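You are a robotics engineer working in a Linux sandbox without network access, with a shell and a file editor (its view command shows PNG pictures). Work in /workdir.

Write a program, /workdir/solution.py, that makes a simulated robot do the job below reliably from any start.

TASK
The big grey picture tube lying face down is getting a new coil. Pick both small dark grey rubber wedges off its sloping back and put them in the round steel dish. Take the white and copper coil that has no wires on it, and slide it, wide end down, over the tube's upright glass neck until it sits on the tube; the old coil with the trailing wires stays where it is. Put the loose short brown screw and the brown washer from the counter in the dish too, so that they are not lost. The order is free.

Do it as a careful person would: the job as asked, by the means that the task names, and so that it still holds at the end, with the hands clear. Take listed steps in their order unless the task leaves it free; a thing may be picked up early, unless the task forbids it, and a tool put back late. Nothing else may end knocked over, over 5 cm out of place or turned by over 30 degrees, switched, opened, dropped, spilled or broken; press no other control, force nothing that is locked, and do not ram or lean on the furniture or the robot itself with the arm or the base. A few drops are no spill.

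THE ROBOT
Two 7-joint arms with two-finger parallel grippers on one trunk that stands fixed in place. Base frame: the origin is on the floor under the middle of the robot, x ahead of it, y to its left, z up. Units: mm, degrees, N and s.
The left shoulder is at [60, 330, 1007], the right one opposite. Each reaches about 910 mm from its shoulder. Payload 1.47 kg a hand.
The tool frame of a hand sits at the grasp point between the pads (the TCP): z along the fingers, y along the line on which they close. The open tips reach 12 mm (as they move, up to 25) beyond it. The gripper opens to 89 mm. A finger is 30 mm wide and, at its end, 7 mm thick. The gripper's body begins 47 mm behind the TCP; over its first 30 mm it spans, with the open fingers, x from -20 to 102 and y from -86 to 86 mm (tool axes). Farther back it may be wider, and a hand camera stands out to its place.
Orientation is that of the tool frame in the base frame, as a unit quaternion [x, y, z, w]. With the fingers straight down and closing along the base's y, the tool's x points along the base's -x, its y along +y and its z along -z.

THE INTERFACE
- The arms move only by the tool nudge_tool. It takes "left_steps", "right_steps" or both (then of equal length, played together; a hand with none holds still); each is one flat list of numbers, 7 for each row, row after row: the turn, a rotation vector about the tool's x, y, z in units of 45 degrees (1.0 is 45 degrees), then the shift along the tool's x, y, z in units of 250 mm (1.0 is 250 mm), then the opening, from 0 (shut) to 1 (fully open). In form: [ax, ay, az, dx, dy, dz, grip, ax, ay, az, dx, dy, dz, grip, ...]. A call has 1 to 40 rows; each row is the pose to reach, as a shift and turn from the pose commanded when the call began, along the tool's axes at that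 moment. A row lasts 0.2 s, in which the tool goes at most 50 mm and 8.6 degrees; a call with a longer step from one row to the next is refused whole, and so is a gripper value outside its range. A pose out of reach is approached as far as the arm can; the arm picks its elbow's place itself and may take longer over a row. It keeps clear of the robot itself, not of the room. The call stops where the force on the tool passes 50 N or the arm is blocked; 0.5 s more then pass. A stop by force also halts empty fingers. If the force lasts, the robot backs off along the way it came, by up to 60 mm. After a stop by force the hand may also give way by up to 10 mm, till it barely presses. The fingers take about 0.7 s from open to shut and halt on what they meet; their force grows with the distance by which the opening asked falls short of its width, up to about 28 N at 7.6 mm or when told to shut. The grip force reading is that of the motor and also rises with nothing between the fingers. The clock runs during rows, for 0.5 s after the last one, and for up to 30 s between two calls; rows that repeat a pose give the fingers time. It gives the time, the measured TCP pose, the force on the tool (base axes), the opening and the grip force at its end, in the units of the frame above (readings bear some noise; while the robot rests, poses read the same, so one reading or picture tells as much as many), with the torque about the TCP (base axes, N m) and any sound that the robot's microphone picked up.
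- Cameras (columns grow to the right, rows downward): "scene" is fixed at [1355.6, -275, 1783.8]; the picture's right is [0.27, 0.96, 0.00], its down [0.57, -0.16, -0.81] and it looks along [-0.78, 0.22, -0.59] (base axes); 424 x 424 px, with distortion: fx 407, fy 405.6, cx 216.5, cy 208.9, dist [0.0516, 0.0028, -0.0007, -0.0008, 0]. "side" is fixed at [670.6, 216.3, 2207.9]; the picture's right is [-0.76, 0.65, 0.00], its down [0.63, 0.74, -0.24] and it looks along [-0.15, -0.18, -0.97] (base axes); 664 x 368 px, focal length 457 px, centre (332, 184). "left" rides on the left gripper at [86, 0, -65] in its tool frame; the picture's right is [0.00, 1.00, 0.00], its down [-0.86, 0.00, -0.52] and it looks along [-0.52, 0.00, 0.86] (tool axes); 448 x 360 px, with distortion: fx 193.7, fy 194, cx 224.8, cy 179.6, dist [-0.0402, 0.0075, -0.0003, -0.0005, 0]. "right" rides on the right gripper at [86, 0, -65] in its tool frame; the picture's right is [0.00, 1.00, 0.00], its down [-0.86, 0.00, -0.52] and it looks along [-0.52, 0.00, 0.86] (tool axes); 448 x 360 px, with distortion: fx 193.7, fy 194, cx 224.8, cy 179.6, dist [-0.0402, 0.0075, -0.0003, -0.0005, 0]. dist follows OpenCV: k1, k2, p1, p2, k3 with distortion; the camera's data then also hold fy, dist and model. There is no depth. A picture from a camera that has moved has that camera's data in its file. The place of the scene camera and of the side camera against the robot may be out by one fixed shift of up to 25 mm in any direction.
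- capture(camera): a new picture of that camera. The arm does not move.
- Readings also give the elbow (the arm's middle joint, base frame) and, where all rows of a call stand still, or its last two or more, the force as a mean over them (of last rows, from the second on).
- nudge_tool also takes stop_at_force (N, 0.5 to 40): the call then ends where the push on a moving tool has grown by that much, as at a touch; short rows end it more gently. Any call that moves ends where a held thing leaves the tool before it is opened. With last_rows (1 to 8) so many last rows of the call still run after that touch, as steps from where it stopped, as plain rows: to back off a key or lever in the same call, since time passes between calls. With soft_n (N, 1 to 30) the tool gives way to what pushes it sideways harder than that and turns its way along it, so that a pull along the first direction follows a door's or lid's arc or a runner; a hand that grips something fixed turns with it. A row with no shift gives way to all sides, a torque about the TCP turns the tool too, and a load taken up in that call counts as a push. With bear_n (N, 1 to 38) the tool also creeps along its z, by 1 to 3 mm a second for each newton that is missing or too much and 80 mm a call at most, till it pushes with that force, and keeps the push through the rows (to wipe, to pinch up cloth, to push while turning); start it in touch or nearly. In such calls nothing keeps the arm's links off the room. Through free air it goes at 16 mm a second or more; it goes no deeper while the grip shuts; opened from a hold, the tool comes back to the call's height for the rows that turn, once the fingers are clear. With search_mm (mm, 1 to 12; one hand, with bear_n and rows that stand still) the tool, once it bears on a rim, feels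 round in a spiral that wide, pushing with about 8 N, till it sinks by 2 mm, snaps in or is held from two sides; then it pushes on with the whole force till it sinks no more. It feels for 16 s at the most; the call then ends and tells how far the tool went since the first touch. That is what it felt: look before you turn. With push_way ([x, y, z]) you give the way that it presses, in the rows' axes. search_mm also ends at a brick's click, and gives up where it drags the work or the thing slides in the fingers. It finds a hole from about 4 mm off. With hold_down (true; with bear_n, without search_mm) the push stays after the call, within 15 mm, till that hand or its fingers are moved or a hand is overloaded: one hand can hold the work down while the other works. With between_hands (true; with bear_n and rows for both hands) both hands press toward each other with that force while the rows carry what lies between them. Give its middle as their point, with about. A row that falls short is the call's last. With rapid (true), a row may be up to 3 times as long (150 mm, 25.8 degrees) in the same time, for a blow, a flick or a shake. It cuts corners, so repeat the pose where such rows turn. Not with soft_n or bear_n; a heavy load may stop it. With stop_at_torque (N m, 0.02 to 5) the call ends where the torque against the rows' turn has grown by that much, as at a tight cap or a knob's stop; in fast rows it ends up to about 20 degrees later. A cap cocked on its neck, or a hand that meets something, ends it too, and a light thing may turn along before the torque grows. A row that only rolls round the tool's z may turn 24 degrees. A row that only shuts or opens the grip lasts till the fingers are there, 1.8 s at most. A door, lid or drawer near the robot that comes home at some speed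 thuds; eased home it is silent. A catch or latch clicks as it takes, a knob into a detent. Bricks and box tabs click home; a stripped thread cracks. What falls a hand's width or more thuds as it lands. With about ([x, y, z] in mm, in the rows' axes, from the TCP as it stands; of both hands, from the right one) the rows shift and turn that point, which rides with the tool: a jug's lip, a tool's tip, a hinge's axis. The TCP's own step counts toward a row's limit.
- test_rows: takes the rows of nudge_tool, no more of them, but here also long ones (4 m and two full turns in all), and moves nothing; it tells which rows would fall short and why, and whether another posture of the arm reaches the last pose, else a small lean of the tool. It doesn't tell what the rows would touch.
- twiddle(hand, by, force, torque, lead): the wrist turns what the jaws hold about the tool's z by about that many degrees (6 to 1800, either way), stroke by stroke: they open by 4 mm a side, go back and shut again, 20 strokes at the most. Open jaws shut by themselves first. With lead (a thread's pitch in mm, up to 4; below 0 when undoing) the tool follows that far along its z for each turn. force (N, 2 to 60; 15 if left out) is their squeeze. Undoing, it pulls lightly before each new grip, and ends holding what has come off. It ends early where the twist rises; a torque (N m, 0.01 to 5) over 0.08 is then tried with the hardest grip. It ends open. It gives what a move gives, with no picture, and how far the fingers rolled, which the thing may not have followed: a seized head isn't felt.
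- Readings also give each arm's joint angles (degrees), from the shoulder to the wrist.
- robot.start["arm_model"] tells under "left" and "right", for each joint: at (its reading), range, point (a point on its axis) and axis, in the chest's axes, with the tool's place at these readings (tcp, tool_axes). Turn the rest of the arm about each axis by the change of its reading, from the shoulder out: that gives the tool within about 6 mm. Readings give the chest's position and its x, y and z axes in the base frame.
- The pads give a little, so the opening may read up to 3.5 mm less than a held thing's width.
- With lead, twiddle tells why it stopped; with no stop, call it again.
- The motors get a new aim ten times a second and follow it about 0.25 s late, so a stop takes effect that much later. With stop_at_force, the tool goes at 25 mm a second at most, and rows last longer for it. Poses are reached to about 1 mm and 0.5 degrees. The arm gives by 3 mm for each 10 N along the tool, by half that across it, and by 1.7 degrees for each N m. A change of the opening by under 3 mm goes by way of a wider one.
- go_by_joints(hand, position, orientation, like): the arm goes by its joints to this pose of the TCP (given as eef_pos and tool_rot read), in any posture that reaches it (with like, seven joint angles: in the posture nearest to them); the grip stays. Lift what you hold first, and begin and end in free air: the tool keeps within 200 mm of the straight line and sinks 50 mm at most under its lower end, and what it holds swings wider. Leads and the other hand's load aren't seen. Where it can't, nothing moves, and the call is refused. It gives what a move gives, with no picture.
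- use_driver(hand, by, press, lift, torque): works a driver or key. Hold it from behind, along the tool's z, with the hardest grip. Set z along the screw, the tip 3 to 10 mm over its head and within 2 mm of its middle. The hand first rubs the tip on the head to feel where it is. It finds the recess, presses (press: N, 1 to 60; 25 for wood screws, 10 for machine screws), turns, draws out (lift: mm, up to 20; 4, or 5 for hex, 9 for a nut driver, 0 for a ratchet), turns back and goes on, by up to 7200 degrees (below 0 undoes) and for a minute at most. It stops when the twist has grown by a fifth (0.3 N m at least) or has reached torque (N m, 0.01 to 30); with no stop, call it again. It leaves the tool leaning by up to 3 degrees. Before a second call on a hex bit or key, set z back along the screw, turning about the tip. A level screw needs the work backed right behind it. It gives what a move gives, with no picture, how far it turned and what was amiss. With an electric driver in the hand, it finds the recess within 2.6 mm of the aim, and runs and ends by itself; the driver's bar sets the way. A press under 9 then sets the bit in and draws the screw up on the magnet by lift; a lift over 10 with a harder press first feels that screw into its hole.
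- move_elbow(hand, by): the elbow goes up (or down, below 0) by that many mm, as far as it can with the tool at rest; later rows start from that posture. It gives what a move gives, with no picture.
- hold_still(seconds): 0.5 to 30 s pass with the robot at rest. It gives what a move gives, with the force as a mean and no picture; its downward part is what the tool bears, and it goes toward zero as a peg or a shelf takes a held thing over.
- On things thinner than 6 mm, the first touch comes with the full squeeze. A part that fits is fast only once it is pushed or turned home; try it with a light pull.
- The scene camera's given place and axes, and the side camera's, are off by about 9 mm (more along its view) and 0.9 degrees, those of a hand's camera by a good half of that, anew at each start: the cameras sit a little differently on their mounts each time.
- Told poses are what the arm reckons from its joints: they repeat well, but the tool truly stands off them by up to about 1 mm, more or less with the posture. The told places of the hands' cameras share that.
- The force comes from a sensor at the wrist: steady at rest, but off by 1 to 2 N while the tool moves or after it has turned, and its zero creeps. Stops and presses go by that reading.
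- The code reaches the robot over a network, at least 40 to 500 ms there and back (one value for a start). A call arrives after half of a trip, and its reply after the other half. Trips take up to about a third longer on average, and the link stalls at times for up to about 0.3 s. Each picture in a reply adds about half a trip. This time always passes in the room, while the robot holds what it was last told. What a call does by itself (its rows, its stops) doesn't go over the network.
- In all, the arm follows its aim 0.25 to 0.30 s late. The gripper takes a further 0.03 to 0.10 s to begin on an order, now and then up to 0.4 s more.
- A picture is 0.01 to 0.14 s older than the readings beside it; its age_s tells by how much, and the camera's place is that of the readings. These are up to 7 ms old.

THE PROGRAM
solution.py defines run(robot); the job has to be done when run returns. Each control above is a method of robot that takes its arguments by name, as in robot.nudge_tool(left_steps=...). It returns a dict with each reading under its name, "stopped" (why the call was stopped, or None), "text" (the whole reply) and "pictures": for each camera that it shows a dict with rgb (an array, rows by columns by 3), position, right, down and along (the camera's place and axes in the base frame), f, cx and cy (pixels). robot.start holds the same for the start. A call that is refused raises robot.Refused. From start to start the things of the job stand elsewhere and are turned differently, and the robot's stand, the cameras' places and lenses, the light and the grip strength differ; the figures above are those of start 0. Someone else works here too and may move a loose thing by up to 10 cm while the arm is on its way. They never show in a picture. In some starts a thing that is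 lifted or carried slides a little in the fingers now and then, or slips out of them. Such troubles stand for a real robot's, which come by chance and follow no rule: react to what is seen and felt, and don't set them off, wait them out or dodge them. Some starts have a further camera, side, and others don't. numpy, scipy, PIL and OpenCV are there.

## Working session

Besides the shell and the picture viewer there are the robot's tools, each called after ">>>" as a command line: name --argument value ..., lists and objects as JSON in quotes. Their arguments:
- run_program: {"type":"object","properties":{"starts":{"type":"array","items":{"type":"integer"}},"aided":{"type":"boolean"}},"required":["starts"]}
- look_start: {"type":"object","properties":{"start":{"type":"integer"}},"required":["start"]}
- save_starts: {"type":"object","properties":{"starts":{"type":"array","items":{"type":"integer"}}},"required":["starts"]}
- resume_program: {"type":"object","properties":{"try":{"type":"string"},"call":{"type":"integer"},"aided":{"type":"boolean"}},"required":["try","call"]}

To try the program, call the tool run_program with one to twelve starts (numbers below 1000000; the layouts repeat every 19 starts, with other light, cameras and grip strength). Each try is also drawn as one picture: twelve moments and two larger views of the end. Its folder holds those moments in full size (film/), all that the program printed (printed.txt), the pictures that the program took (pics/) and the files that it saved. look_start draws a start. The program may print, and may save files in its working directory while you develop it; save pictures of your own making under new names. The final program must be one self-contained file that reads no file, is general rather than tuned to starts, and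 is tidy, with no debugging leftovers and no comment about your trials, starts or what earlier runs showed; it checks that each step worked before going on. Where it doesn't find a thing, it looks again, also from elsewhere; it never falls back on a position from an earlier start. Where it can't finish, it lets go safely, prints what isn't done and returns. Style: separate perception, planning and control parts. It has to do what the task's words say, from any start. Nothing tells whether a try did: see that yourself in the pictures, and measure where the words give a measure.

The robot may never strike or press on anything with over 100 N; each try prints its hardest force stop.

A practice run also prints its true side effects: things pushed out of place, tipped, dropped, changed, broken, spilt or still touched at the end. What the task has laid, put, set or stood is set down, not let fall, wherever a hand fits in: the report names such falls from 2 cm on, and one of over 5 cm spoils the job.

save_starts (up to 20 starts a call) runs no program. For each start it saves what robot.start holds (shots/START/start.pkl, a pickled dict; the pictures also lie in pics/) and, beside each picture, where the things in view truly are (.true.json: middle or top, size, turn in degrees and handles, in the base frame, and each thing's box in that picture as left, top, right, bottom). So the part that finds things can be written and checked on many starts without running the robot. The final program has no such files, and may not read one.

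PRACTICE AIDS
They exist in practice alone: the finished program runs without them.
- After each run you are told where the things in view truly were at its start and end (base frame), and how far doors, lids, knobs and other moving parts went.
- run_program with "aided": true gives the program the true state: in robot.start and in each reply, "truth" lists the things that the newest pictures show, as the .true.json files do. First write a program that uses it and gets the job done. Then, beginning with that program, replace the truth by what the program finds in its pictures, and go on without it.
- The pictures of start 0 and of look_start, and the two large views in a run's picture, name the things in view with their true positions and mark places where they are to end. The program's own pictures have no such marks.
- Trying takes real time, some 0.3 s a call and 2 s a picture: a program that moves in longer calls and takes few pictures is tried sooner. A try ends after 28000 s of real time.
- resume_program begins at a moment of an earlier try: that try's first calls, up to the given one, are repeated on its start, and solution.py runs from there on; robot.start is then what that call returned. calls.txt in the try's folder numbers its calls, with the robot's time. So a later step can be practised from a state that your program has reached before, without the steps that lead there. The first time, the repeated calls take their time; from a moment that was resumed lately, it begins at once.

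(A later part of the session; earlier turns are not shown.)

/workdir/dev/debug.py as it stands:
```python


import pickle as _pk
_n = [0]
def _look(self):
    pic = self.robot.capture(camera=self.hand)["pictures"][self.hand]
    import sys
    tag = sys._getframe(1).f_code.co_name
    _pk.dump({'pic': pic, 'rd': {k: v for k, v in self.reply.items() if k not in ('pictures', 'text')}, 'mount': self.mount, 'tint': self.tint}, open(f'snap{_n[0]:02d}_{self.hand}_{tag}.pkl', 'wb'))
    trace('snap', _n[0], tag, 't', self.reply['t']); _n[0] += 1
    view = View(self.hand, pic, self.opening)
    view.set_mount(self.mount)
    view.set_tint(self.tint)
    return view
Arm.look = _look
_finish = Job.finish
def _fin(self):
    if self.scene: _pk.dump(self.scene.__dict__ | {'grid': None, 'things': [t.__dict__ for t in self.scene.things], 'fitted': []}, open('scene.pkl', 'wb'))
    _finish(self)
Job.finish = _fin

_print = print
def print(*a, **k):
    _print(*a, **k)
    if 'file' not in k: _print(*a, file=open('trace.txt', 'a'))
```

```bash
cd /workdir && ls -la src dev runs && wc -l src/*.py && cat dev/build.sh && cat src/a_head.py
```

```text
dev:
total 208
drwxr-xr-x 3 agent agent  4096 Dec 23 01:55 .
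drwxr-xr-x 8 agent agent  4096 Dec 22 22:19 ..
-rw-r--r-- 1 agent agent  5783 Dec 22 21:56 base.py
-rw-r--r-- 1 agent agent   136 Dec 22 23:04 build.sh
-rw-r--r-- 1 agent agent   927 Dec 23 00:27 debug.py
-rw-r--r-- 1 agent agent   940 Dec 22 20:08 e1.py
-rw-r--r-- 1 agent agent  1401 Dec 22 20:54 e2.py
-rw-r--r-- 1 agent agent  2161 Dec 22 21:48 e3.py
-rw-r--r-- 1 agent agent  3046 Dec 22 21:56 e4.py
-rw-r--r-- 1 agent agent  1234 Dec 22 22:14 e5.py
-rw-r--r-- 1 agent agent   327 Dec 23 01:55 edit.py
-rw-r--r-- 1 agent agent  2551 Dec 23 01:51 ld.py
-rwxr-xr-x 1 agent agent   382 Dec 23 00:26 lg.sh
-rw-r--r-- 1 agent agent   127 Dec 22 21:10 log.sh
-rw-r--r-- 1 agent agent   868 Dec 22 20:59 show.py
-rw-r--r-- 1 agent agent 66428 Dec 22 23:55 solution_v1.py
drwxr-xr-x 2 agent agent  4096 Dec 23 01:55 src_v1
-rw-r--r-- 1 agent agent   833 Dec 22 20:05 summ.py
-rw-r--r-- 1 agent agent   687 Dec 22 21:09 t1.py
-rw-r--r-- 1 agent agent  1284 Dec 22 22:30 t10.py
-rw-r--r-- 1 agent agent   693 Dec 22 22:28 t11.py
-rw-r--r-- 1 agent agent  1609 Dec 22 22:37 t12.py
-rw-r--r-- 1 agent agent  1825 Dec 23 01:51 t13.py
-rw-r--r-- 1 agent agent  1238 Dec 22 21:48 t2.py
-rw-r--r-- 1 agent agent   748 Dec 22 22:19 t3.py
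-rw-r--r-- 1 agent agent   419 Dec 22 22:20 t4.py
-rw-r--r-- 1 agent agent   632 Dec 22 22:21 t5.py
-rw-r--r-- 1 agent agent   616 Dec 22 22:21 t6.py
-rw-r--r-- 1 agent agent  1300 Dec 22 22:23 t7.py
-rw-r--r-- 1 agent agent  1696 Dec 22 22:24 t8.py
-rw-r--r-- 1 agent agent   607 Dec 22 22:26 t9.py
-rw-r--r-- 1 agent agent   583 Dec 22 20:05 up.py
-rw-r--r-- 1 agent agent  1103 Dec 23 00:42 x1.py
-rw-r--r-- 1 agent agent  1080 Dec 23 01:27 x2.py
-rw-r--r-- 1 agent agent   709 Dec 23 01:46 x3.py

runs:
total 152
drwxr-xr-x 38 agent agent 4096 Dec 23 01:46 .
drwxr-xr-x  8 agent agent 4096 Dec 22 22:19 ..
drwxr-xr-x  4 agent agent 4096 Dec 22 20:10 002_start0
drwxr-xr-x  4 agent agent 4096 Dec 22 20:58 003_start0
drwxr-xr-x  4 agent agent 4096 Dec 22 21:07 004_start15
drwxr-xr-x  4 agent agent 4096 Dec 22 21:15 005_start15
drwxr-xr-x  4 agent agent 4096 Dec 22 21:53 006_start15
drwxr-xr-x  4 agent agent 4096 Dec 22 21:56 007_start15
drwxr-xr-x  4 agent agent 4096 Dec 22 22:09 008_start15
drwxr-xr-x  4 agent agent 4096 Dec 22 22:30 009_start1
drwxr-xr-x  4 agent agent 4096 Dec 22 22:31 009_start11
drwxr-xr-x  4 agent agent 4096 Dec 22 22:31 009_start12
drwxr-xr-x  4 agent agent 4096 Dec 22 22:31 009_start14
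drwxr-xr-x  4 agent agent 4096 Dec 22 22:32 009_start17
drwxr-xr-x  4 agent agent 4096 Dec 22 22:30 009_start2
drwxr-xr-x  4 agent agent 4096 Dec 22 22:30 009_start3
drwxr-xr-x  4 agent agent 4096 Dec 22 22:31 009_start5
drwxr-xr-x  4 agent agent 4096 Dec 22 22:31 009_start7
drwxr-xr-x  4 agent agent 4096 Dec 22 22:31 009_start8
drwxr-xr-x  4 agent agent 4096 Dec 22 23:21 010_start3
drwxr-xr-x  4 agent agent 4096 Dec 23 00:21 011_start19
drwxr-xr-x  4 agent agent 4096 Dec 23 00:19 011_start20
drwxr-xr-x  4 agent agent 4096 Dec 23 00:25 011_start21
drwxr-xr-x  4 agent agent 4096 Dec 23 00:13 011_start23
drwxr-xr-x  4 agent agent 4096 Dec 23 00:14 011_start24
drwxr-xr-x  4 agent agent 4096 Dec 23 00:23 011_start27
drwxr-xr-x  4 agent agent 4096 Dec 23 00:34 012_start24
drwxr-xr-x  4 agent agent 4096 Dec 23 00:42 013_start24
drwxr-xr-x  3 agent agent 4096 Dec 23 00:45 014_start24
drwxr-xr-x  3 agent agent 4096 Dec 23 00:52 015_start19
drwxr-xr-x  3 agent agent 4096 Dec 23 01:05 016_start24
drwxr-xr-x  3 agent agent 4096 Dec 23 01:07 017_start24
drwxr-xr-x  3 agent agent 4096 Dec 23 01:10 018_start24
drwxr-xr-x  3 agent agent 4096 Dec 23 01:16 019_start24
drwxr-xr-x  3 agent agent 4096 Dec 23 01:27 020_start24
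drwxr-xr-x  3 agent agent 4096 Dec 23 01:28 021_start24
drwxr-xr-x  4 agent agent 4096 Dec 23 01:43 022_start20
drwxr-xr-x  4 agent agent 4096 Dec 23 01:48 023_start24

src:
total 92
drwxr-xr-x 2 agent agent  4096 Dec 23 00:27 .
drwxr-xr-x 8 agent agent  4096 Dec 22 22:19 ..
-rw-r--r-- 1 agent agent  6483 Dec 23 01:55 a_head.py
-rw-r--r-- 1 agent agent  7223 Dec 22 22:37 b_view.py
-rw-r--r-- 1 agent agent  5006 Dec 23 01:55 c_find.py
-rw-r--r-- 1 agent agent 15322 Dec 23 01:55 d_things.py
-rw-r--r-- 1 agent agent 17646 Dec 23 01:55 e_plan.py
-rw-r--r-- 1 agent agent  5190 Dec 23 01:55 f_arm.py
-rw-r--r-- 1 agent agent 15745 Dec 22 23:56 g_job.py
  166 src/a_head.py
  143 src/b_view.py
  111 src/c_find.py
  285 src/d_things.py
  360 src/e_plan.py
  114 src/f_arm.py
  348 src/g_job.py
 1527 total
cd /workdir; cat src/[a-z]_*.py dev/debug.py "$@" > solution.py; python3 -c "import ast;ast.parse(open('/workdir/solution.py').read())"
"""Fit the spare deflection coil on a picture tube and clear the small parts into the dish.

The file has four parts: geometry, perception (what stands where, from the hand cameras),
planning (which hand, which grasp, which way) and control (moves, checks and retries).
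Lengths are in mm, forces in N and angles in degrees, in the robot's base frame.
"""
import itertools
from dataclasses import dataclass, field, replace

import cv2
import numpy as np
from scipy import ndimage, optimize
from scipy.spatial.transform import Rotation

HANDS = ("left", "right")
UP = np.array([0.0, 0.0, 1.0])
FULL_OPENING = 89.0
WANTED = {"wedge": 2, "coil": 1, "brass": 2}  # in the order of the work
NAMES = {"wedge": "rubber wedge", "coil": "coil", "brass": "screw or washer"}

# Sizes of the things of the job; heights count from the thing's own foot.
DISH_RADIUS, DISH_RIM, DISH_FLOOR, DISH_ROOM = 74.0, 42.0, 14.0, 56.0
COIL_RADIUS, COIL_BOARD, COIL_TOP = 83.0, 87.5, 109.5
WEDGE_LENGTH, WEDGE_WIDTH, WEDGE_HEIGHT = 42.0, 19.0, 13.0
WEDGE_BAND, WEDGE_BAND_HEIGHT = 11.0, 9.0  # the pale band, from the middle toward the thin end
AREA_SEEN = {"wedge": 1080.0, "brass": 450.0}  # from above, in square mm
NECK_HEIGHT, TUBE_SIZE = 332.0, (495.0, 405.0)
SEATED_DEPTH = 67.0  # of the collar's top under the neck's tip, once the coil sits on the tube
TUBE_PROFILE = np.array([(0, NECK_HEIGHT), (15, NECK_HEIGHT), (16, 240), (30, 200), (50, 168),
                         (70, 149), (150, 126), (200, 104), (245, 78), (300, 50)]).T

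# Round marks as concentric edges: radius, sense (1 is brighter outside, 0 is either) and weight.
NECK_TIP = ((3.0, 1, 0.65), (6.5, -1, 0.35))
COLLAR = ((15.0, 1, 0.6), (18.5, -1, 0.4))
DISH_RIM_EDGE = ((72.5, 1, 0.3), (73.5, 0, 0.35))
DISH_FLOOR_EDGE = ((62.0, 0, 0.35),)


def trace(*what):
    print(*[np.round(w, 2 if np.ndim(w) == 0 else 1) if isinstance(w, (float, np.floating, np.ndarray)) else w for w in what], file=open('trace.txt', 'a'))


# ======================================================================================
# Geometry
# ======================================================================================

def unit(v):
    v = np.asarray(v, float)
    return v / np.linalg.norm(v, axis=-1, keepdims=True)


def turn(rotvec):
    return cv2.Rodrigues(np.asarray(rotvec, float))[0]


def turn_between(a, b):
    """Rotation vector, in the axes of a, that takes orientation a to b."""
    return Rotation.from_matrix(a.T @ b).as_rotvec()


def heading(azimuth):
    return np.array([np.cos(np.radians(azimuth)), np.sin(np.radians(azimuth)), 0.0])


def azimuth_of(v):
    return float(np.degrees(np.arctan2(v[1], v[0])))


def wrapped(angle, period=360.0):
    return (angle + period / 2) % period - period / 2


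def at_height(point, z):
    return np.array([point[0], point[1], z], float)


def apart(a, b):
    """Horizontal distance."""
    return float(np.hypot(a[0] - b[0], a[1] - b[1]))


def tool_axes(azimuth, tilt):
    """Fingers lean by tilt from straight down toward azimuth, close level, camera on top."""
    ahead, lean = heading(azimuth), np.radians(tilt)
    z = np.sin(lean) * ahead - np.cos(lean) * UP
    x = np.cos(lean) * ahead + np.sin(lean) * UP
    return np.column_stack([x, np.cross(z, x), z])


def tip_reach(opening):
    """How far the finger tips stand beyond the TCP; they swing on 55 mm links."""
    swing = 35.5 - (FULL_OPENING - opening) / 2
    return float(np.sqrt(55.0 ** 2 - swing ** 2) - 30.0)


def tip_drop(opening, tilt):
    """How far the lowest corner of the fingers lies under the TCP."""
    lean = np.radians(tilt)
    return tip_reach(opening) * np.cos(lean) + 15.0 * abs(np.sin(lean))


@dataclass(frozen=True)
class Pose:
    """A place of the TCP, with the tool turned as in tool_axes."""
    p: np.ndarray
    azimuth: float
    tilt: float

    @property
    def R(self):
        return tool_axes(self.azimuth, self.tilt)

    def shifted(self, by):
        return Pose(self.p + by, self.azimuth, self.tilt)

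    def toward(self, other, share):
        return Pose(self.p + share * (other.p - self.p),
                    self.azimuth + share * (other.azimuth - self.azimuth),
                    self.tilt + share * (other.tilt - self.tilt))

    def tipped(self, pivot, angle):
        """Turned about a level axis through a pivot, so that the tilt grows by an angle."""
        axis = np.cross(heading(self.azimuth), UP)
        p = pivot + turn(np.radians(angle) * axis) @ (self.p - pivot)
        return Pose(p, self.azimuth, self.tilt + angle)

    def steps_to(self, other, length, angle):
        """How far another pose is, counted in steps of at most this length and angle."""
        swing = np.hypot(other.azimuth - self.azimuth, other.tilt - self.tilt)
        return max(np.linalg.norm(other.p - self.p) / length, swing / angle, 1e-6)


def spaced(route, length, angle, eased=False):
    """Poses along a route after its first, in equal steps or gathering and losing speed."""
    steps = np.cumsum([0.0] + [a.steps_to(b, length, angle) for a, b in zip(route, route[1:])])
    shares = np.linspace(0, 1, 1 + int(np.ceil(steps[-1] * (1.5 if eased else 1.0))))[1:]
    shares = shares ** 2 * (3 - 2 * shares) if eased else shares
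    places = np.interp(shares * steps[-1], steps, np.arange(len(route)))
    legs = np.minimum(places.astype(int), len(route) - 2)
    return [route[leg].toward(route[leg + 1], place - leg) for leg, place in zip(legs, places)]


class Grid:
    """A level raster: rows run along the base's x, columns along its y."""

    def __init__(self, low, high, cell):
        self.low, self.cell = np.asarray(low, float)[:2], cell
        self.shape = tuple(np.ceil((np.asarray(high)[:2] - self.low) / cell).astype(int) + 1)
        self.xy = self.low + cell * np.stack(np.indices(self.shape), -1)

    @classmethod
    def around(cls, point, reach, cell):
        return cls(np.asarray(point)[:2] - reach, np.asarray(point)[:2] + reach, cell)

    def points(self, z):
        return np.dstack([self.xy, np.broadcast_to(z, self.shape)])

    def place(self, index):
        return self.low + self.cell * np.asarray(index, float)

    def index(self, points):
        index = np.round((np.asarray(points)[..., :2] - self.low) / self.cell).astype(int)
        return tuple(np.moveaxis(np.clip(index, 0, np.array(self.shape) - 1), -1, 0))

    def distance_from(self, point):
        return np.linalg.norm(self.xy - np.asarray(point)[:2], axis=-1)
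```

```bash
cd /workdir && cat src/b_*.py src/c_find.py
```

```text
# ======================================================================================
# Perception
# ======================================================================================

CAMERA_AT = np.array([86.0, 0.0, -65.0])  # in the tool frame
CAMERA_AXES = np.array([[0.0, 1.0, 0.0], [-0.856, 0.0, -0.517], [-0.517, 0.0, 0.856]]).T


class View:
    """A hand camera's picture, with the camera's place corrected for how it is mounted."""

    def __init__(self, hand, picture, opening):
        self.hand, self.opening = hand, opening
        self.rgb = np.ascontiguousarray(picture["rgb"])
        self.focal = np.array([picture["f"], picture.get("fy", picture["f"])])
        self.centre = np.array([picture["cx"], picture["cy"]])
        self.dist = np.asarray(picture.get("dist", np.zeros(5)), float)
        axes = np.column_stack([picture[k] for k in ("right", "down", "along")])
        self.told_p = np.asarray(picture["position"], float)
        self.told_R = Rotation.from_matrix(axes).as_matrix()
        self.set_mount(np.zeros(6))
        self.set_tint(np.ones(3))

    def set_mount(self, mount):
        self.p = self.told_p + self.told_R @ mount[:3]
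        self.R = self.told_R @ turn(mount[3:])
        self.clear = self._past_the_hand(margin=4.0 if np.any(mount) else 11.0)

    def set_tint(self, tint):
        """Tones are logs of brightness, redness and yellowness; the lit counter has about 0, 0, 0."""
        r, g, b = np.log(self.rgb / np.asarray(tint) + 8.0).transpose(2, 0, 1)
        light, red, yellow = (r + g) / 2, r - g, (r + g) / 2 - b
        counter_hue = (np.abs(red) < 0.06) & (np.abs(yellow) < 0.1)
        level = np.percentile(light[counter_hue] if counter_hue.sum() > 2000 else light, 75)
        self.tones = np.dstack([light - level, red, yellow]).astype(np.float32)

    def project(self, points):
        local = (np.asarray(points, float) - self.p) @ self.R
        flat = np.clip(local[..., :2] / np.maximum(local[..., 2:], 1.0), -2.0, 2.0)
        x, y = flat[..., 0], flat[..., 1]
        k1, k2, p1, p2, k3 = self.dist
        r2 = x * x + y * y
        radial = 1 + r2 * (k1 + r2 * (k2 + r2 * k3))
        bent = np.stack([x * radial + 2 * p1 * x * y + p2 * (r2 + 2 * x * x),
                         y * radial + 2 * p2 * x * y + p1 * (r2 + 2 * y * y)], -1)
        return np.where(local[..., 2:] > 1.0, bent * self.focal + self.centre, -1e3)

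    def local_rays(self, pixels):
        flat = (np.asarray(pixels, float).reshape(-1, 1, 2) - self.centre) / self.focal
        flat = cv2.undistortPoints(flat, np.eye(3), self.dist)[:, 0]
        return unit(np.column_stack([flat, np.ones(len(flat))]))

    def sample(self, points, image=None):
        """The tones seen at a raster of points, and which of the points are in view."""
        uv = self.project(points).astype(np.float32)
        image = self.tones if image is None else image
        values = cv2.remap(image, uv[..., 0], uv[..., 1], cv2.INTER_CUBIC,
                           borderMode=cv2.BORDER_REPLICATE)
        return values, cv2.remap(self.clear, uv[..., 0], uv[..., 1], cv2.INTER_NEAREST) > 0

    def slide_to(self, point, z):
        """The point at height z that lies on the same line of sight."""
        return self.p + (point - self.p) * (z - self.p[2]) / (point[2] - self.p[2])

    def _past_the_hand(self, margin):
        """Mask of the pixels that the fingers, their links and the gripper's body leave free."""
        half, tip = self.opening / 2, tip_reach(self.opening)
        parts = [[(x, y, z) for x in (-22, 22) for y in (-52, 52) for z in (-50, -68)]]
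        for side in (-1, 1):
            parts.append([(x, side * (half + y), tip + z) for x in (-15, 15)
                          for y, z in ((0, 0), (7, 0), (0, -42), (13, -42))])
            parts.append([(x, side * y, z) for x in (-15, 15) for y, z in
                          ((half + 3, tip - 38), (half + 32, tip - 50), (12, -62), (58, -68))])
        to_base = self.told_R @ CAMERA_AXES.T
        mask = np.ones(self.rgb.shape[:2], np.uint8)
        for corners in parts:
            pixels = self.project((np.array(corners) - CAMERA_AT) @ to_base.T + self.told_p)
            cv2.fillConvexPoly(mask, cv2.convexHull(np.round(pixels).astype(np.int32)), 0)
        mask[[0, -1]], mask[:, [0, -1]] = 0, 0
        return (ndimage.distance_transform_edt(mask) > margin).astype(np.uint8)


def match_features(views):
    """Lines of sight (in camera axes) to the same features, for each pair of views."""
    sift, matcher = cv2.SIFT_create(contrastThreshold=0.015), cv2.BFMatcher()
    features = []
    for view in views:
        keys, descriptors = sift.detectAndCompute(cv2.cvtColor(view.rgb, cv2.COLOR_RGB2GRAY),
                                                  view.clear)
        pixels = np.array([key.pt for key in keys]).reshape(-1, 2) - 0.25
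        features.append((view.local_rays(pixels), descriptors) if len(keys) > 2 else None)
    pairs = []
    for i, j in itertools.combinations(range(len(views)), 2):
        if features[i] is None or features[j] is None:
            continue
        nearest = matcher.knnMatch(features[i][1], features[j][1], k=2)
        good = [(a.queryIdx, a.trainIdx) for a, b in nearest if a.distance < 0.78 * b.distance]
        if good:
            a, b = np.array(good).T
            pairs.append((i, j, features[i][0][a], features[j][0][b]))
    return pairs


def cross_rays(p, a, q, b):
    """Where rays a from p and b from q pass each other: points, miss (pixels), and validity."""
    normal = np.cross(a, b)
    sine = np.maximum(np.linalg.norm(normal, axis=1), 1e-6)
    s = np.einsum("ij,ij->i", np.cross(q - p, b), normal) / sine ** 2
    t = np.einsum("ij,ij->i", np.cross(q - p, a), normal) / sine ** 2
    base = unit(q - p)
    spread = np.hypot(np.linalg.norm(np.cross(base, a), axis=1),
                      np.linalg.norm(np.cross(base, b), axis=1))
    miss = 200.0 * (normal @ base) / spread
    valid = (s > 80) & (t > 80) & (s < 1500) & (sine > 0.12)
    return (p + s[:, None] * a + q + t[:, None] * b) / 2, miss, valid


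def calibrate(views):
    """Find how each camera sits on its hand, so that lines of sight to the same feature meet.

    Corrects the views; returns the mounts and the features' places.
    """
    pairs = match_features(views)

    def crossings(x):
        mounts = dict(zip(HANDS, x.reshape(2, 6) * [1, 1, 1, 0.002, 0.002, 0.002]))
        at = [v.told_p + v.told_R @ mounts[v.hand][:3] for v in views]
        axes = [v.told_R @ turn(mounts[v.hand][3:]) for v in views]
        parts = [cross_rays(at[i], a @ axes[i].T, at[j], b @ axes[j].T) for i, j, a, b in pairs]
        return mounts, *(np.concatenate(column) for column in zip(*parts))

    x = np.zeros(12)
    for gate in (8.0, 2.5, 1.2):
        _, _, miss, valid = crossings(x)
        use = valid & (np.abs(miss) < gate)
        x = optimize.least_squares(lambda x: np.r_[crossings(x)[2][use], 0.1 * x], x,
                                   loss="soft_l1", f_scale=gate / 4).x
    mounts, points, miss, valid = crossings(x)
    for view in views:
        view.set_mount(mounts[view.hand])
    return mounts, points[valid & (np.abs(miss) < 0.8)]


def counter_height(points):
    """The counter is the level on which most features within arm's height lie."""
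    z = points[(points[:, 2] > 500) & (points[:, 2] < 1200), 2]
    level = z[np.argmax((np.abs(z[:, None] - z) < 3.0).sum(1))]
    return float(np.median(z[np.abs(z - level) < 5.0]))


def counter_tint(views, points):
    """The colour that the counter, the commonest bright surface, has in one camera."""
    colours = np.concatenate([c[seen] for c, seen in
                              (v.sample(points, v.rgb.astype(np.float32)) for v in views)])
    bright = colours[colours.sum(1) > np.median(colours.sum(1))]
    return np.median(bright / bright.mean(1, keepdims=True), axis=0)


def blur(image, sigma):
    return cv2.GaussianBlur(np.asarray(image, np.float32), (0, 0), sigma)


def disc(radius):
    size = 2 * int(round(radius)) + 1
    return cv2.getStructuringElement(cv2.MORPH_ELLIPSE, (size, size))


def mosaic(views, points):
    """The median of the tones that the views show at a raster of points; NaN where none does."""
    layers = []
    for view in views:
        tones, seen = view.sample(points)
        layers.append(np.where(seen[..., None], tones, np.nan))
    layers = np.sort(layers, axis=0)
    count = np.maximum(np.isfinite(layers).sum(0, keepdims=True), 1)
    middle = [np.take_along_axis(layers, k, 0)[0] for k in ((count - 1) // 2, count // 2)]
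    return (middle[0] + middle[1]) / 2


def blobs(mask, grid):
    """The cells of each connected patch of a mask, as places, largest patch first."""
    labels, count = ndimage.label(mask)
    return sorted((grid.xy[labels == k] for k in range(1, count + 1)), key=len, reverse=True)


def steps_seen(view, grid, z, faint=0.04):
    """Brightness steps at height z, as complex numbers of size up to 1, and how sharp the view is."""
    points = grid.points(z)
    light, seen = view.sample(points, view.tones[..., 0])
    pixel = np.linalg.norm(points[grid.shape[0] // 2, grid.shape[1] // 2] - view.p) / view.focal[0]
    along_x, along_y = np.gradient(blur(light, max(0.7, 0.4 * pixel / grid.cell)))
    step = (along_x + 1j * along_y) * np.float32(max(1.0, pixel / grid.cell))
    return step / np.hypot(np.abs(step), faint), seen / np.float32(pixel)


def edge_field(views, grid, z):
    """The steps averaged over the views: as they are, and squared so that either sense counts.

    The third raster tells how well each cell is in view.
    """
    steps, weights = map(np.array, zip(*(steps_seen(view, grid, z) for view in views)))
    weights = weights / np.maximum(weights.sum(0), 0.5 * weights.sum(0).max() + 1e-9)
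    return (weights * steps).sum(0), (weights * steps ** 2).sum(0), weights.sum(0)


def correlate(field_, kernel):
    return sum(cv2.filter2D(part(field_).astype(np.float32), -1, part(kernel).astype(np.float32),
                            borderType=cv2.BORDER_CONSTANT) for part in (np.real, np.imag))


def offsets(reach, cell):
    """Complex offsets x + iy of the cells of a kernel."""
    line = cell * np.arange(-np.ceil(reach / cell), np.ceil(reach / cell) + 1)
    return line[:, None] + 1j * line


def peak(score, grid):
    """The place of the highest score, finer than a cell, and that score."""
    index = np.array(np.unravel_index(np.argmax(score), score.shape))
    padded, shift = np.pad(score, 1, mode="edge"), []
    for step in np.eye(2, dtype=int):
        low, top, high = (padded[tuple(index + 1 + k * step)] for k in (-1, 0, 1))
        shift.append(0.5 * (high - low) / max(2 * top - low - high, 1e-9))
    return grid.place(index + shift), float(score.max())


def match_round(views, edges, grid, z, least_seen=1.0):
    """For each cell, how well the views show a level round mark about it at height z.

    Hidden parts of the mark do not count against it while a share of least_seen is in view.
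    """
    signed, either, seen = edge_field(views, grid, z)
    at, score = offsets(edges[-1][0] + 2 * grid.cell, grid.cell), 0.0
    outward = np.exp(1j * np.angle(at))
    for radius, sense, weight in edges:
        ring = np.exp(-0.5 * ((np.abs(at) - radius) / (0.7 * grid.cell)) ** 2)
        ring /= ring.sum()
        match = (sense * correlate(signed, ring * outward) if sense else
                 correlate(either, ring * outward ** 2))
        score += weight * match / (np.maximum(correlate(seen, ring), least_seen) if least_seen < 1 else 1)
    return score


def fit_round(views, edges, guess, reach, rise, cell):
    """The centre of a round mark within reach of a guess and rise of its height, and its score."""
    fits = []
    for z in guess[2] + np.arange(-rise, rise + 0.1, 1.5):
        centre = np.mean([view.slide_to(guess, z) for view in views], axis=0)
        grid = Grid.around(centre, reach + edges[-1][0] + 3 * cell, cell)
        place, score = peak(match_round(views, edges, grid, z) * (grid.distance_from(centre) < reach), grid)
        fits.append((at_height(place, z), score))
    return max(fits, key=lambda fit: fit[1])
```

```bash
cd /workdir && cat src/d_things.py
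```

```text
DISH_GRID = Grid.around((0, 0), 66, 1.0)  # about the dish's middle


@dataclass
class Thing:
    kind: str             # "brass" (the screw or the washer), "wedge" or "coil"
    foot: np.ndarray      # the middle of its underside
    azimuth: float = 0.0  # of a wedge, from the thick end to the thin one
    slope: float = 0.0    # of a wedge, upward in that direction
    score: float = 0.0


@dataclass
class Scene:
    """What stands where on the counter; rasters are on grid and count from the counter up."""
    grid: Grid
    counter: float
    neck: np.ndarray = None   # its tip
    tube: np.ndarray = None   # raster of the tube's back
    clutter: np.ndarray = None  # raster of what is no part of the job
    extent: np.ndarray = None  # mask of the counter
    dish: np.ndarray = None   # the middle of its foot
    things: list = field(default_factory=list)  # loose things of the job outside the dish
    stored: dict = field(default_factory=dict)  # how many things of each kind lie in the dish
    contents: dict = field(default_factory=dict)  # where they lie, as masks on DISH_GRID
    drops: list = field(default_factory=list)  # kind and place of each thing that left a hand
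    fitted: list = field(default_factory=list)  # the coil, once it sits on the tube

    def ground(self, grid):
        """The height of the tube's back or of the counter under each cell of a grid."""
        cells = ((grid.xy - self.grid.low) / self.grid.cell).astype(np.float32)
        return self.counter + cv2.remap(self.tube, cells[..., 1], cells[..., 0], cv2.INTER_LINEAR)

    def is_open(self, place):
        """Whether a small thing at this place would lie in the open: in no dish, coil or clutter."""
        cell = self.grid.index(place)
        return (self.extent[cell] and self.clutter[cell] < 30 and apart(place, self.dish) > DISH_RADIUS + 5
                and all(apart(place, coil.foot) > COIL_RADIUS - 3 for coil in self.of_kind("coil") + self.fitted))

    def of_kind(self, kind):
        return [thing for thing in self.things if thing.kind == kind]


def find_tube(views, grid, counter):
    """The tip of the neck and the raster of the tube's back, or None."""
    light, _, yellow = mosaic(views, grid.points(counter + 50.0)).transpose(2, 0, 1)
    dark = ((light < -0.3) & (yellow < -0.1)).astype(np.uint8)
    dark = cv2.morphologyEx(dark, cv2.MORPH_CLOSE, disc(18 / grid.cell))
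    dark = cv2.morphologyEx(dark, cv2.MORPH_OPEN, disc(90 / grid.cell))
    for cells in blobs(dark, grid)[:2]:
        middle, size, angle = cv2.minAreaRect(cells.astype(np.float32))
        tip, _ = fit_round(views, NECK_TIP, at_height(middle, counter + NECK_HEIGHT), 45, 3, 1.0)
        tip, score = fit_round(views, NECK_TIP, tip, 4, 6, 0.5)
        if score > 0.55:
            along = np.abs((grid.xy - tip[:2]) @ heading(angle + 90 * (size[1] > size[0]))[:2])
            across = np.sqrt(np.maximum(grid.distance_from(tip) ** 2 - along ** 2, 0.0))
            back = np.interp(grid.distance_from(tip), *TUBE_PROFILE)
            back = np.minimum(back, np.interp(across, (140, 200), (NECK_HEIGHT, 85)))
            inside = (along < TUBE_SIZE[0] / 2) & (across < TUBE_SIZE[1] / 2)
            return at_height(tip, (tip[2] + counter + NECK_HEIGHT) / 2), np.float32(back * inside)
    return None


def find_coil(views, scene, near, reach):
    """The upright coil on the counter: a collar's ring, over copper where the sides are in view."""
    grid, z = Grid.around(near, reach + COIL_RADIUS, 2.0), scene.counter + COIL_TOP
    allowed = (grid.distance_from(near) < reach) & (scene.ground(grid) == scene.counter)
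    if len(views) > 1:
        light, red, _ = mosaic(views, grid.points(scene.counter + 30.0)).transpose(2, 0, 1)
        allowed &= blur((red > 0.2) & (light < -0.2), 35 / grid.cell) > 0.02
    top, _ = peak(match_round(views, COLLAR, grid, z) * allowed, grid)
    top, score = fit_round(views, COLLAR, at_height(top, z), 4, 0, 0.7)
    trace("coil", top, score)
    return [Thing("coil", at_height(top, scene.counter), score=score)] if score > 0.42 and allowed.any() else []


def find_fitted_coil(views, scene):
    """The coil, if its collar rings the neck at the depth at which it sits on the tube."""
    top, score = fit_round(views, COLLAR, scene.neck - SEATED_DEPTH * UP, 6, 6, 0.8)
    trace("fitted", top - scene.neck, score)
    return [Thing("coil", top - COIL_TOP * UP, score=score)] if score > 0.3 else []


def find_dish(views, scene, near, reach):
    """The middle of the dish's foot, or None."""
    grid = Grid.around(near, reach + DISH_RADIUS + 10, 2.5)
    allowed = (grid.distance_from(near) < reach) & (scene.ground(grid) == scene.counter)
    for coil in scene.of_kind("coil"):
        allowed &= grid.distance_from(coil.foot) > COIL_RADIUS + 40
    scores = (match_round(views, DISH_RIM_EDGE, grid, scene.counter + DISH_RIM, 0.65) +
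              match_round(views, DISH_FLOOR_EDGE, grid, scene.counter + DISH_FLOOR - 2, 0.65))
    middle, score = peak(scores * allowed, grid)
    trace("dish", middle, score)
    return at_height(middle, scene.counter) if score > 0.33 else None


def dark_spots(views, scene, near, reach):
    """Small dark things that lie by themselves on the counter, plainest first.

    Gives each one's foot, length, width and azimuth, and whether it is brown.
    """
    grid = Grid.around(near, reach + 45, 1.5)
    tones = np.nan_to_num(mosaic(views, grid.points(scene.counter + 3.0)))
    light, red, yellow = tones.transpose(2, 0, 1)
    blue = blur(light - yellow, 1.0)
    around = cv2.morphologyEx(blue, cv2.MORPH_CLOSE, disc(18 / grid.cell))
    dark = ndimage.binary_fill_holes(around - blue > 0.5).astype(np.uint8)
    counter = (light > -0.9) & (np.abs(red) < 0.1) & (np.abs(yellow) < 0.25)
    spots = []
    for cells in blobs(cv2.morphologyEx(dark, cv2.MORPH_OPEN, disc(3)), grid):
        middle, (_, size, angle) = cells.mean(0), cv2.minAreaRect(cells.astype(np.float32))
        if not (170 < len(cells) * grid.cell ** 2 < 1400 and apart(middle, near) < reach
                and scene.is_open(middle) and scene.tube[scene.grid.index(middle)] == 0):
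            continue
        distance, edge = grid.distance_from(middle), max(max(size) / 2 + 6, 22)
        inside, outside = distance < 9, (distance > edge) & (distance < edge + 10)
        brown = np.mean((yellow + red)[inside]) - np.median((yellow + red)[outside])
        trace("spot", middle, len(cells) * grid.cell ** 2, np.array(size), brown, counter[outside].mean())
        spots.append((counter[outside].mean(), at_height(middle, scene.counter), max(size), min(size),
                      angle + 90 * (size[1] > size[0]), brown > 0.2))
    return [spot[1:] for spot in sorted(spots, key=lambda spot: -spot[0]) if spot[0] > 0.5]


def find_brass(views, scene, near, reach):
    """The screw and the washer: small, dark and brown."""
    return [Thing("brass", foot) for foot, length, _, _, brown in dark_spots(views, scene, near, reach)
            if brown and length < 40]


def wedge_kernels(azimuth, cell):
    """Templates about the middle of a wedge's pale band: the band's edges, and the outline."""
    way = np.exp(1j * np.radians(azimuth))
    at = offsets(WEDGE_LENGTH, cell) / way
    along, across = at.real, np.abs(at.imag)

    def line(distance, span):
        weights = np.exp(-0.5 * (distance / max(0.7 * cell, 1.0)) ** 2) * span
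        return weights / weights.sum()

    within, beyond = across < 8, (across > 13) & (across < 22)
    band = sum(sense * (line(along + 3.5 * sense, within) - 0.7 * line(along + 3.5 * sense, beyond))
               for sense in (-1, 1)) * way / 2
    thick_end = -WEDGE_BAND - WEDGE_LENGTH / 2
    sides = line(across - WEDGE_WIDTH / 2, (along > thick_end) & (along < 6))
    return band, (0.3 * line(along - thick_end, within) - 0.7 * sides) * way ** 2


def match_wedge(views, grid, z, azimuths):
    """For each cell, how well a wedge's band would lie there, and at which azimuth."""
    signed, either, _ = edge_field(views, grid, z)
    scores = []
    for azimuth in azimuths:
        band, outline = wedge_kernels(azimuth, grid.cell)
        scores.append(np.sqrt(np.maximum(correlate(signed, band), 0) *
                              np.maximum(correlate(either, outline), 0)))
    return np.max(scores, axis=0), np.asarray(azimuths)[np.argmax(scores, axis=0)]


def has_wedge_colours(tones, grid, band, azimuth, on_tube):
    """A wedge's band is paler and yellower than its body, which is plain and darker than the counter."""
    at = (grid.xy - band) @ [1, 1j] / np.exp(1j * np.radians(azimuth))
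    on_band = tones[(np.abs(at.real) < 2.5) & (np.abs(at.imag) < 7)]
    on_body = tones[(np.abs(at.real + 16) < 8) & (np.abs(at.imag) < 6)]
    paler, _, yellower = on_band.mean(0) - on_body.mean(0)
    return (paler > 0.2 and yellower > 0.04 and on_body[:, 0].std() < 0.12
            and (on_tube or on_body[:, 0].mean() < -0.4))


def fit_wedge(views, scene, band, azimuth):
    """A wedge's place and direction, given roughly where its band lies."""
    grid, fits = Grid.around(band, WEDGE_LENGTH + 6, 1.0), []
    ground = scene.ground(grid)
    for rise in (-5.0, -2.5, 0.0, 2.5, 5.0) if len(views) > 1 else (0.0,):
        scores, azimuths = match_wedge(views, grid, ground + WEDGE_BAND_HEIGHT + rise,
                                       azimuth + np.arange(-12.0, 13.0, 3.0))
        place, score = peak(scores * (grid.distance_from(band) < 7), grid)
        fits.append((score - 0.004 * abs(rise), azimuths[grid.index(place)], place))
    score, azimuth, band = max(fits, key=lambda fit: fit[0])
    way = heading(azimuth)[:2]
    middle = band - WEDGE_BAND * way
    low, level, high = (ground[grid.index(middle + k * way)] for k in (-15, 0, 15))
    trace("wedge", middle, azimuth, score)
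    return Thing("wedge", at_height(middle, level), wrapped(azimuth),
                 float(np.degrees(np.arctan2(high - low, 30.0))), score)


def find_wedges(views, scene, near, reach):
    """Wedges on the tube's back or on the counter, best first."""
    grid = Grid.around(near, reach + WEDGE_LENGTH, 1.7)
    z = scene.ground(grid) + WEDGE_BAND_HEIGHT
    scores, azimuths = match_wedge(views, grid, z, np.arange(0.0, 360.0, 12.0))
    scores *= grid.distance_from(near) < reach
    tones, found = mosaic(views, grid.points(z)), []
    for _ in range(40):
        band, score = peak(scores, grid)
        if score < 0.22:
            break
        azimuth = azimuths[grid.index(band)]
        on_tube = scene.tube[scene.grid.index(band)] > 0
        is_wedge = scene.is_open(band) and has_wedge_colours(tones, grid, band, azimuth, on_tube)
        if is_wedge:
            found.append(fit_wedge(views, scene, band, azimuth))
        scores[grid.distance_from(band) < (WEDGE_WIDTH if is_wedge else 8)] = 0.0
    found = sorted((wedge for wedge in found if wedge.score > 0.38), key=lambda wedge: -wedge.score)
    return found + [wedge for wedge in find_tumbled_wedges(views, scene, near, reach)
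                    if all(apart(wedge.foot, other.foot) > 25 for other in found)]


def find_tumbled_wedges(views, scene, near, reach):
    """Wedges that show no band: dark bars of a wedge's size, close to where one was dropped."""
    places = [place for kind, place in scene.drops if kind == "wedge"]
    return [Thing("wedge", foot, azimuth) for foot, length, width, azimuth, brown
            in (dark_spots(views, scene, near, reach) if places else [])
            if not brown and 32 < length < 54 and width < 30
            and min(apart(foot, place) for place in places) < 250]


FINDERS = {"wedge": find_wedges, "brass": find_brass, "coil": find_coil}


def dish_contents(view, dish):
    """Masks of the rubber and of the brass in the dish: what departs from its smooth floor."""
    tones, seen = view.sample(DISH_GRID.points(DISH_FLOOR + 2.0) + dish)
    tones, (x, y) = blur(tones, 1.2), DISH_GRID.xy.transpose(2, 0, 1) / 54.0
    floor = seen & (np.hypot(x, y) < 1.0)
    basis = np.dstack([x ** i * y ** j for i in range(4) for j in range(4 - i)])
    bare = floor & (tones[..., 0] > cv2.morphologyEx(tones[..., 0], cv2.MORPH_CLOSE, disc(16)) - 0.1)
    for _ in range(5):
        smooth = basis @ np.linalg.lstsq(basis[bare], tones[bare], rcond=None)[0]
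        lighter, redder, yellower = (tones - smooth).transpose(2, 0, 1)
        departure = np.maximum(-lighter, 1.3 * np.abs(yellower))
        bare = floor & (cv2.dilate(np.uint8(departure > 0.12), disc(2)) == 0)

    def solid(mask):
        mask = cv2.morphologyEx(np.uint8(mask & floor), cv2.MORPH_OPEN, disc(1))
        mask = ndimage.binary_fill_holes(cv2.morphologyEx(mask, cv2.MORPH_CLOSE, disc(3)))
        return cv2.morphologyEx(np.uint8(mask), cv2.MORPH_OPEN, disc(6))

    brass = solid(yellower + redder > 0.18)
    rubber = cv2.morphologyEx(np.uint8(departure > 0.17), cv2.MORPH_CLOSE, disc(4)) > 0
    return {"wedge": solid(rubber & (cv2.dilate(brass, disc(4)) == 0)) > 0, "brass": brass > 0}


def edge_heights(views, grid, counter):
    """For each cell, the height at which the views' edges agree best, and how well they do."""
    levels, agreement = np.arange(0.0, 250.0, 5.0), []
    for level in levels:
        steps, weights = map(np.array, zip(*(steps_seen(view, grid, counter + level) for view in views)))
        steps, count = steps * (weights > 0), (weights > 0).sum(0)
        pairs = np.abs(steps.sum(0)) ** 2 - (np.abs(steps) ** 2).sum(0)
        agreement.append(blur(pairs / np.maximum(count * (count - 1), 6), 2.0))
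    return levels[np.argmax(agreement, axis=0)], np.max(agreement, axis=0)


def covered_cells(views, grid, counter):
    """Where hardly a view shows the plain counter; joints and scratches are too thin to count."""
    plain, count = 0, 0
    for view in views:
        tones, seen = view.sample(grid.points(counter))
        light, red, yellow = blur(tones, 1.0).transpose(2, 0, 1)
        smooth = blur(np.abs(steps_seen(view, grid, counter)[0]), 2.0) < 0.4
        plain += seen & smooth & (light > -0.6) & (np.abs(red) < 0.06) & (np.abs(yellow) < 0.1)
        count += seen
    return plain < 0.3 * count


def map_counter(views, scene):
    """Fill in how far the counter goes and how high the clutter on it stands."""
    grid = scene.grid
    height, agreement = edge_heights(views, grid, scene.counter)
    known = scene.tube > 0
    for foot in [scene.dish] + [coil.foot for coil in scene.of_kind("coil")]:
        known |= grid.distance_from(foot) < DISH_RADIUS
    sure = [cells for cells in blobs(agreement > 0.33, grid) if len(cells) > 120]
    cells = np.int32((np.concatenate(sure + [grid.xy[known]]) - grid.low)[:, ::-1] / grid.cell)
    scene.extent = cv2.fillConvexPoly(np.zeros(grid.shape, np.uint8), cv2.convexHull(cells), 1) > 0
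    covered = covered_cells(views, grid, scene.counter) & scene.extent
    covered &= ndimage.distance_transform_edt(~known) * grid.cell > 35
    covered = cv2.morphologyEx(np.uint8(covered), cv2.MORPH_OPEN, disc(24 / grid.cell))
    height = cv2.medianBlur(np.uint8(height * (agreement > 0.24) * covered), 5)
    height = cv2.dilate(height, disc(12 / grid.cell)) * covered
    labels, _ = ndimage.label(height)
    scene.clutter = np.float32(height * (np.bincount(labels.ravel())[labels] * grid.cell ** 2 > 900))
```

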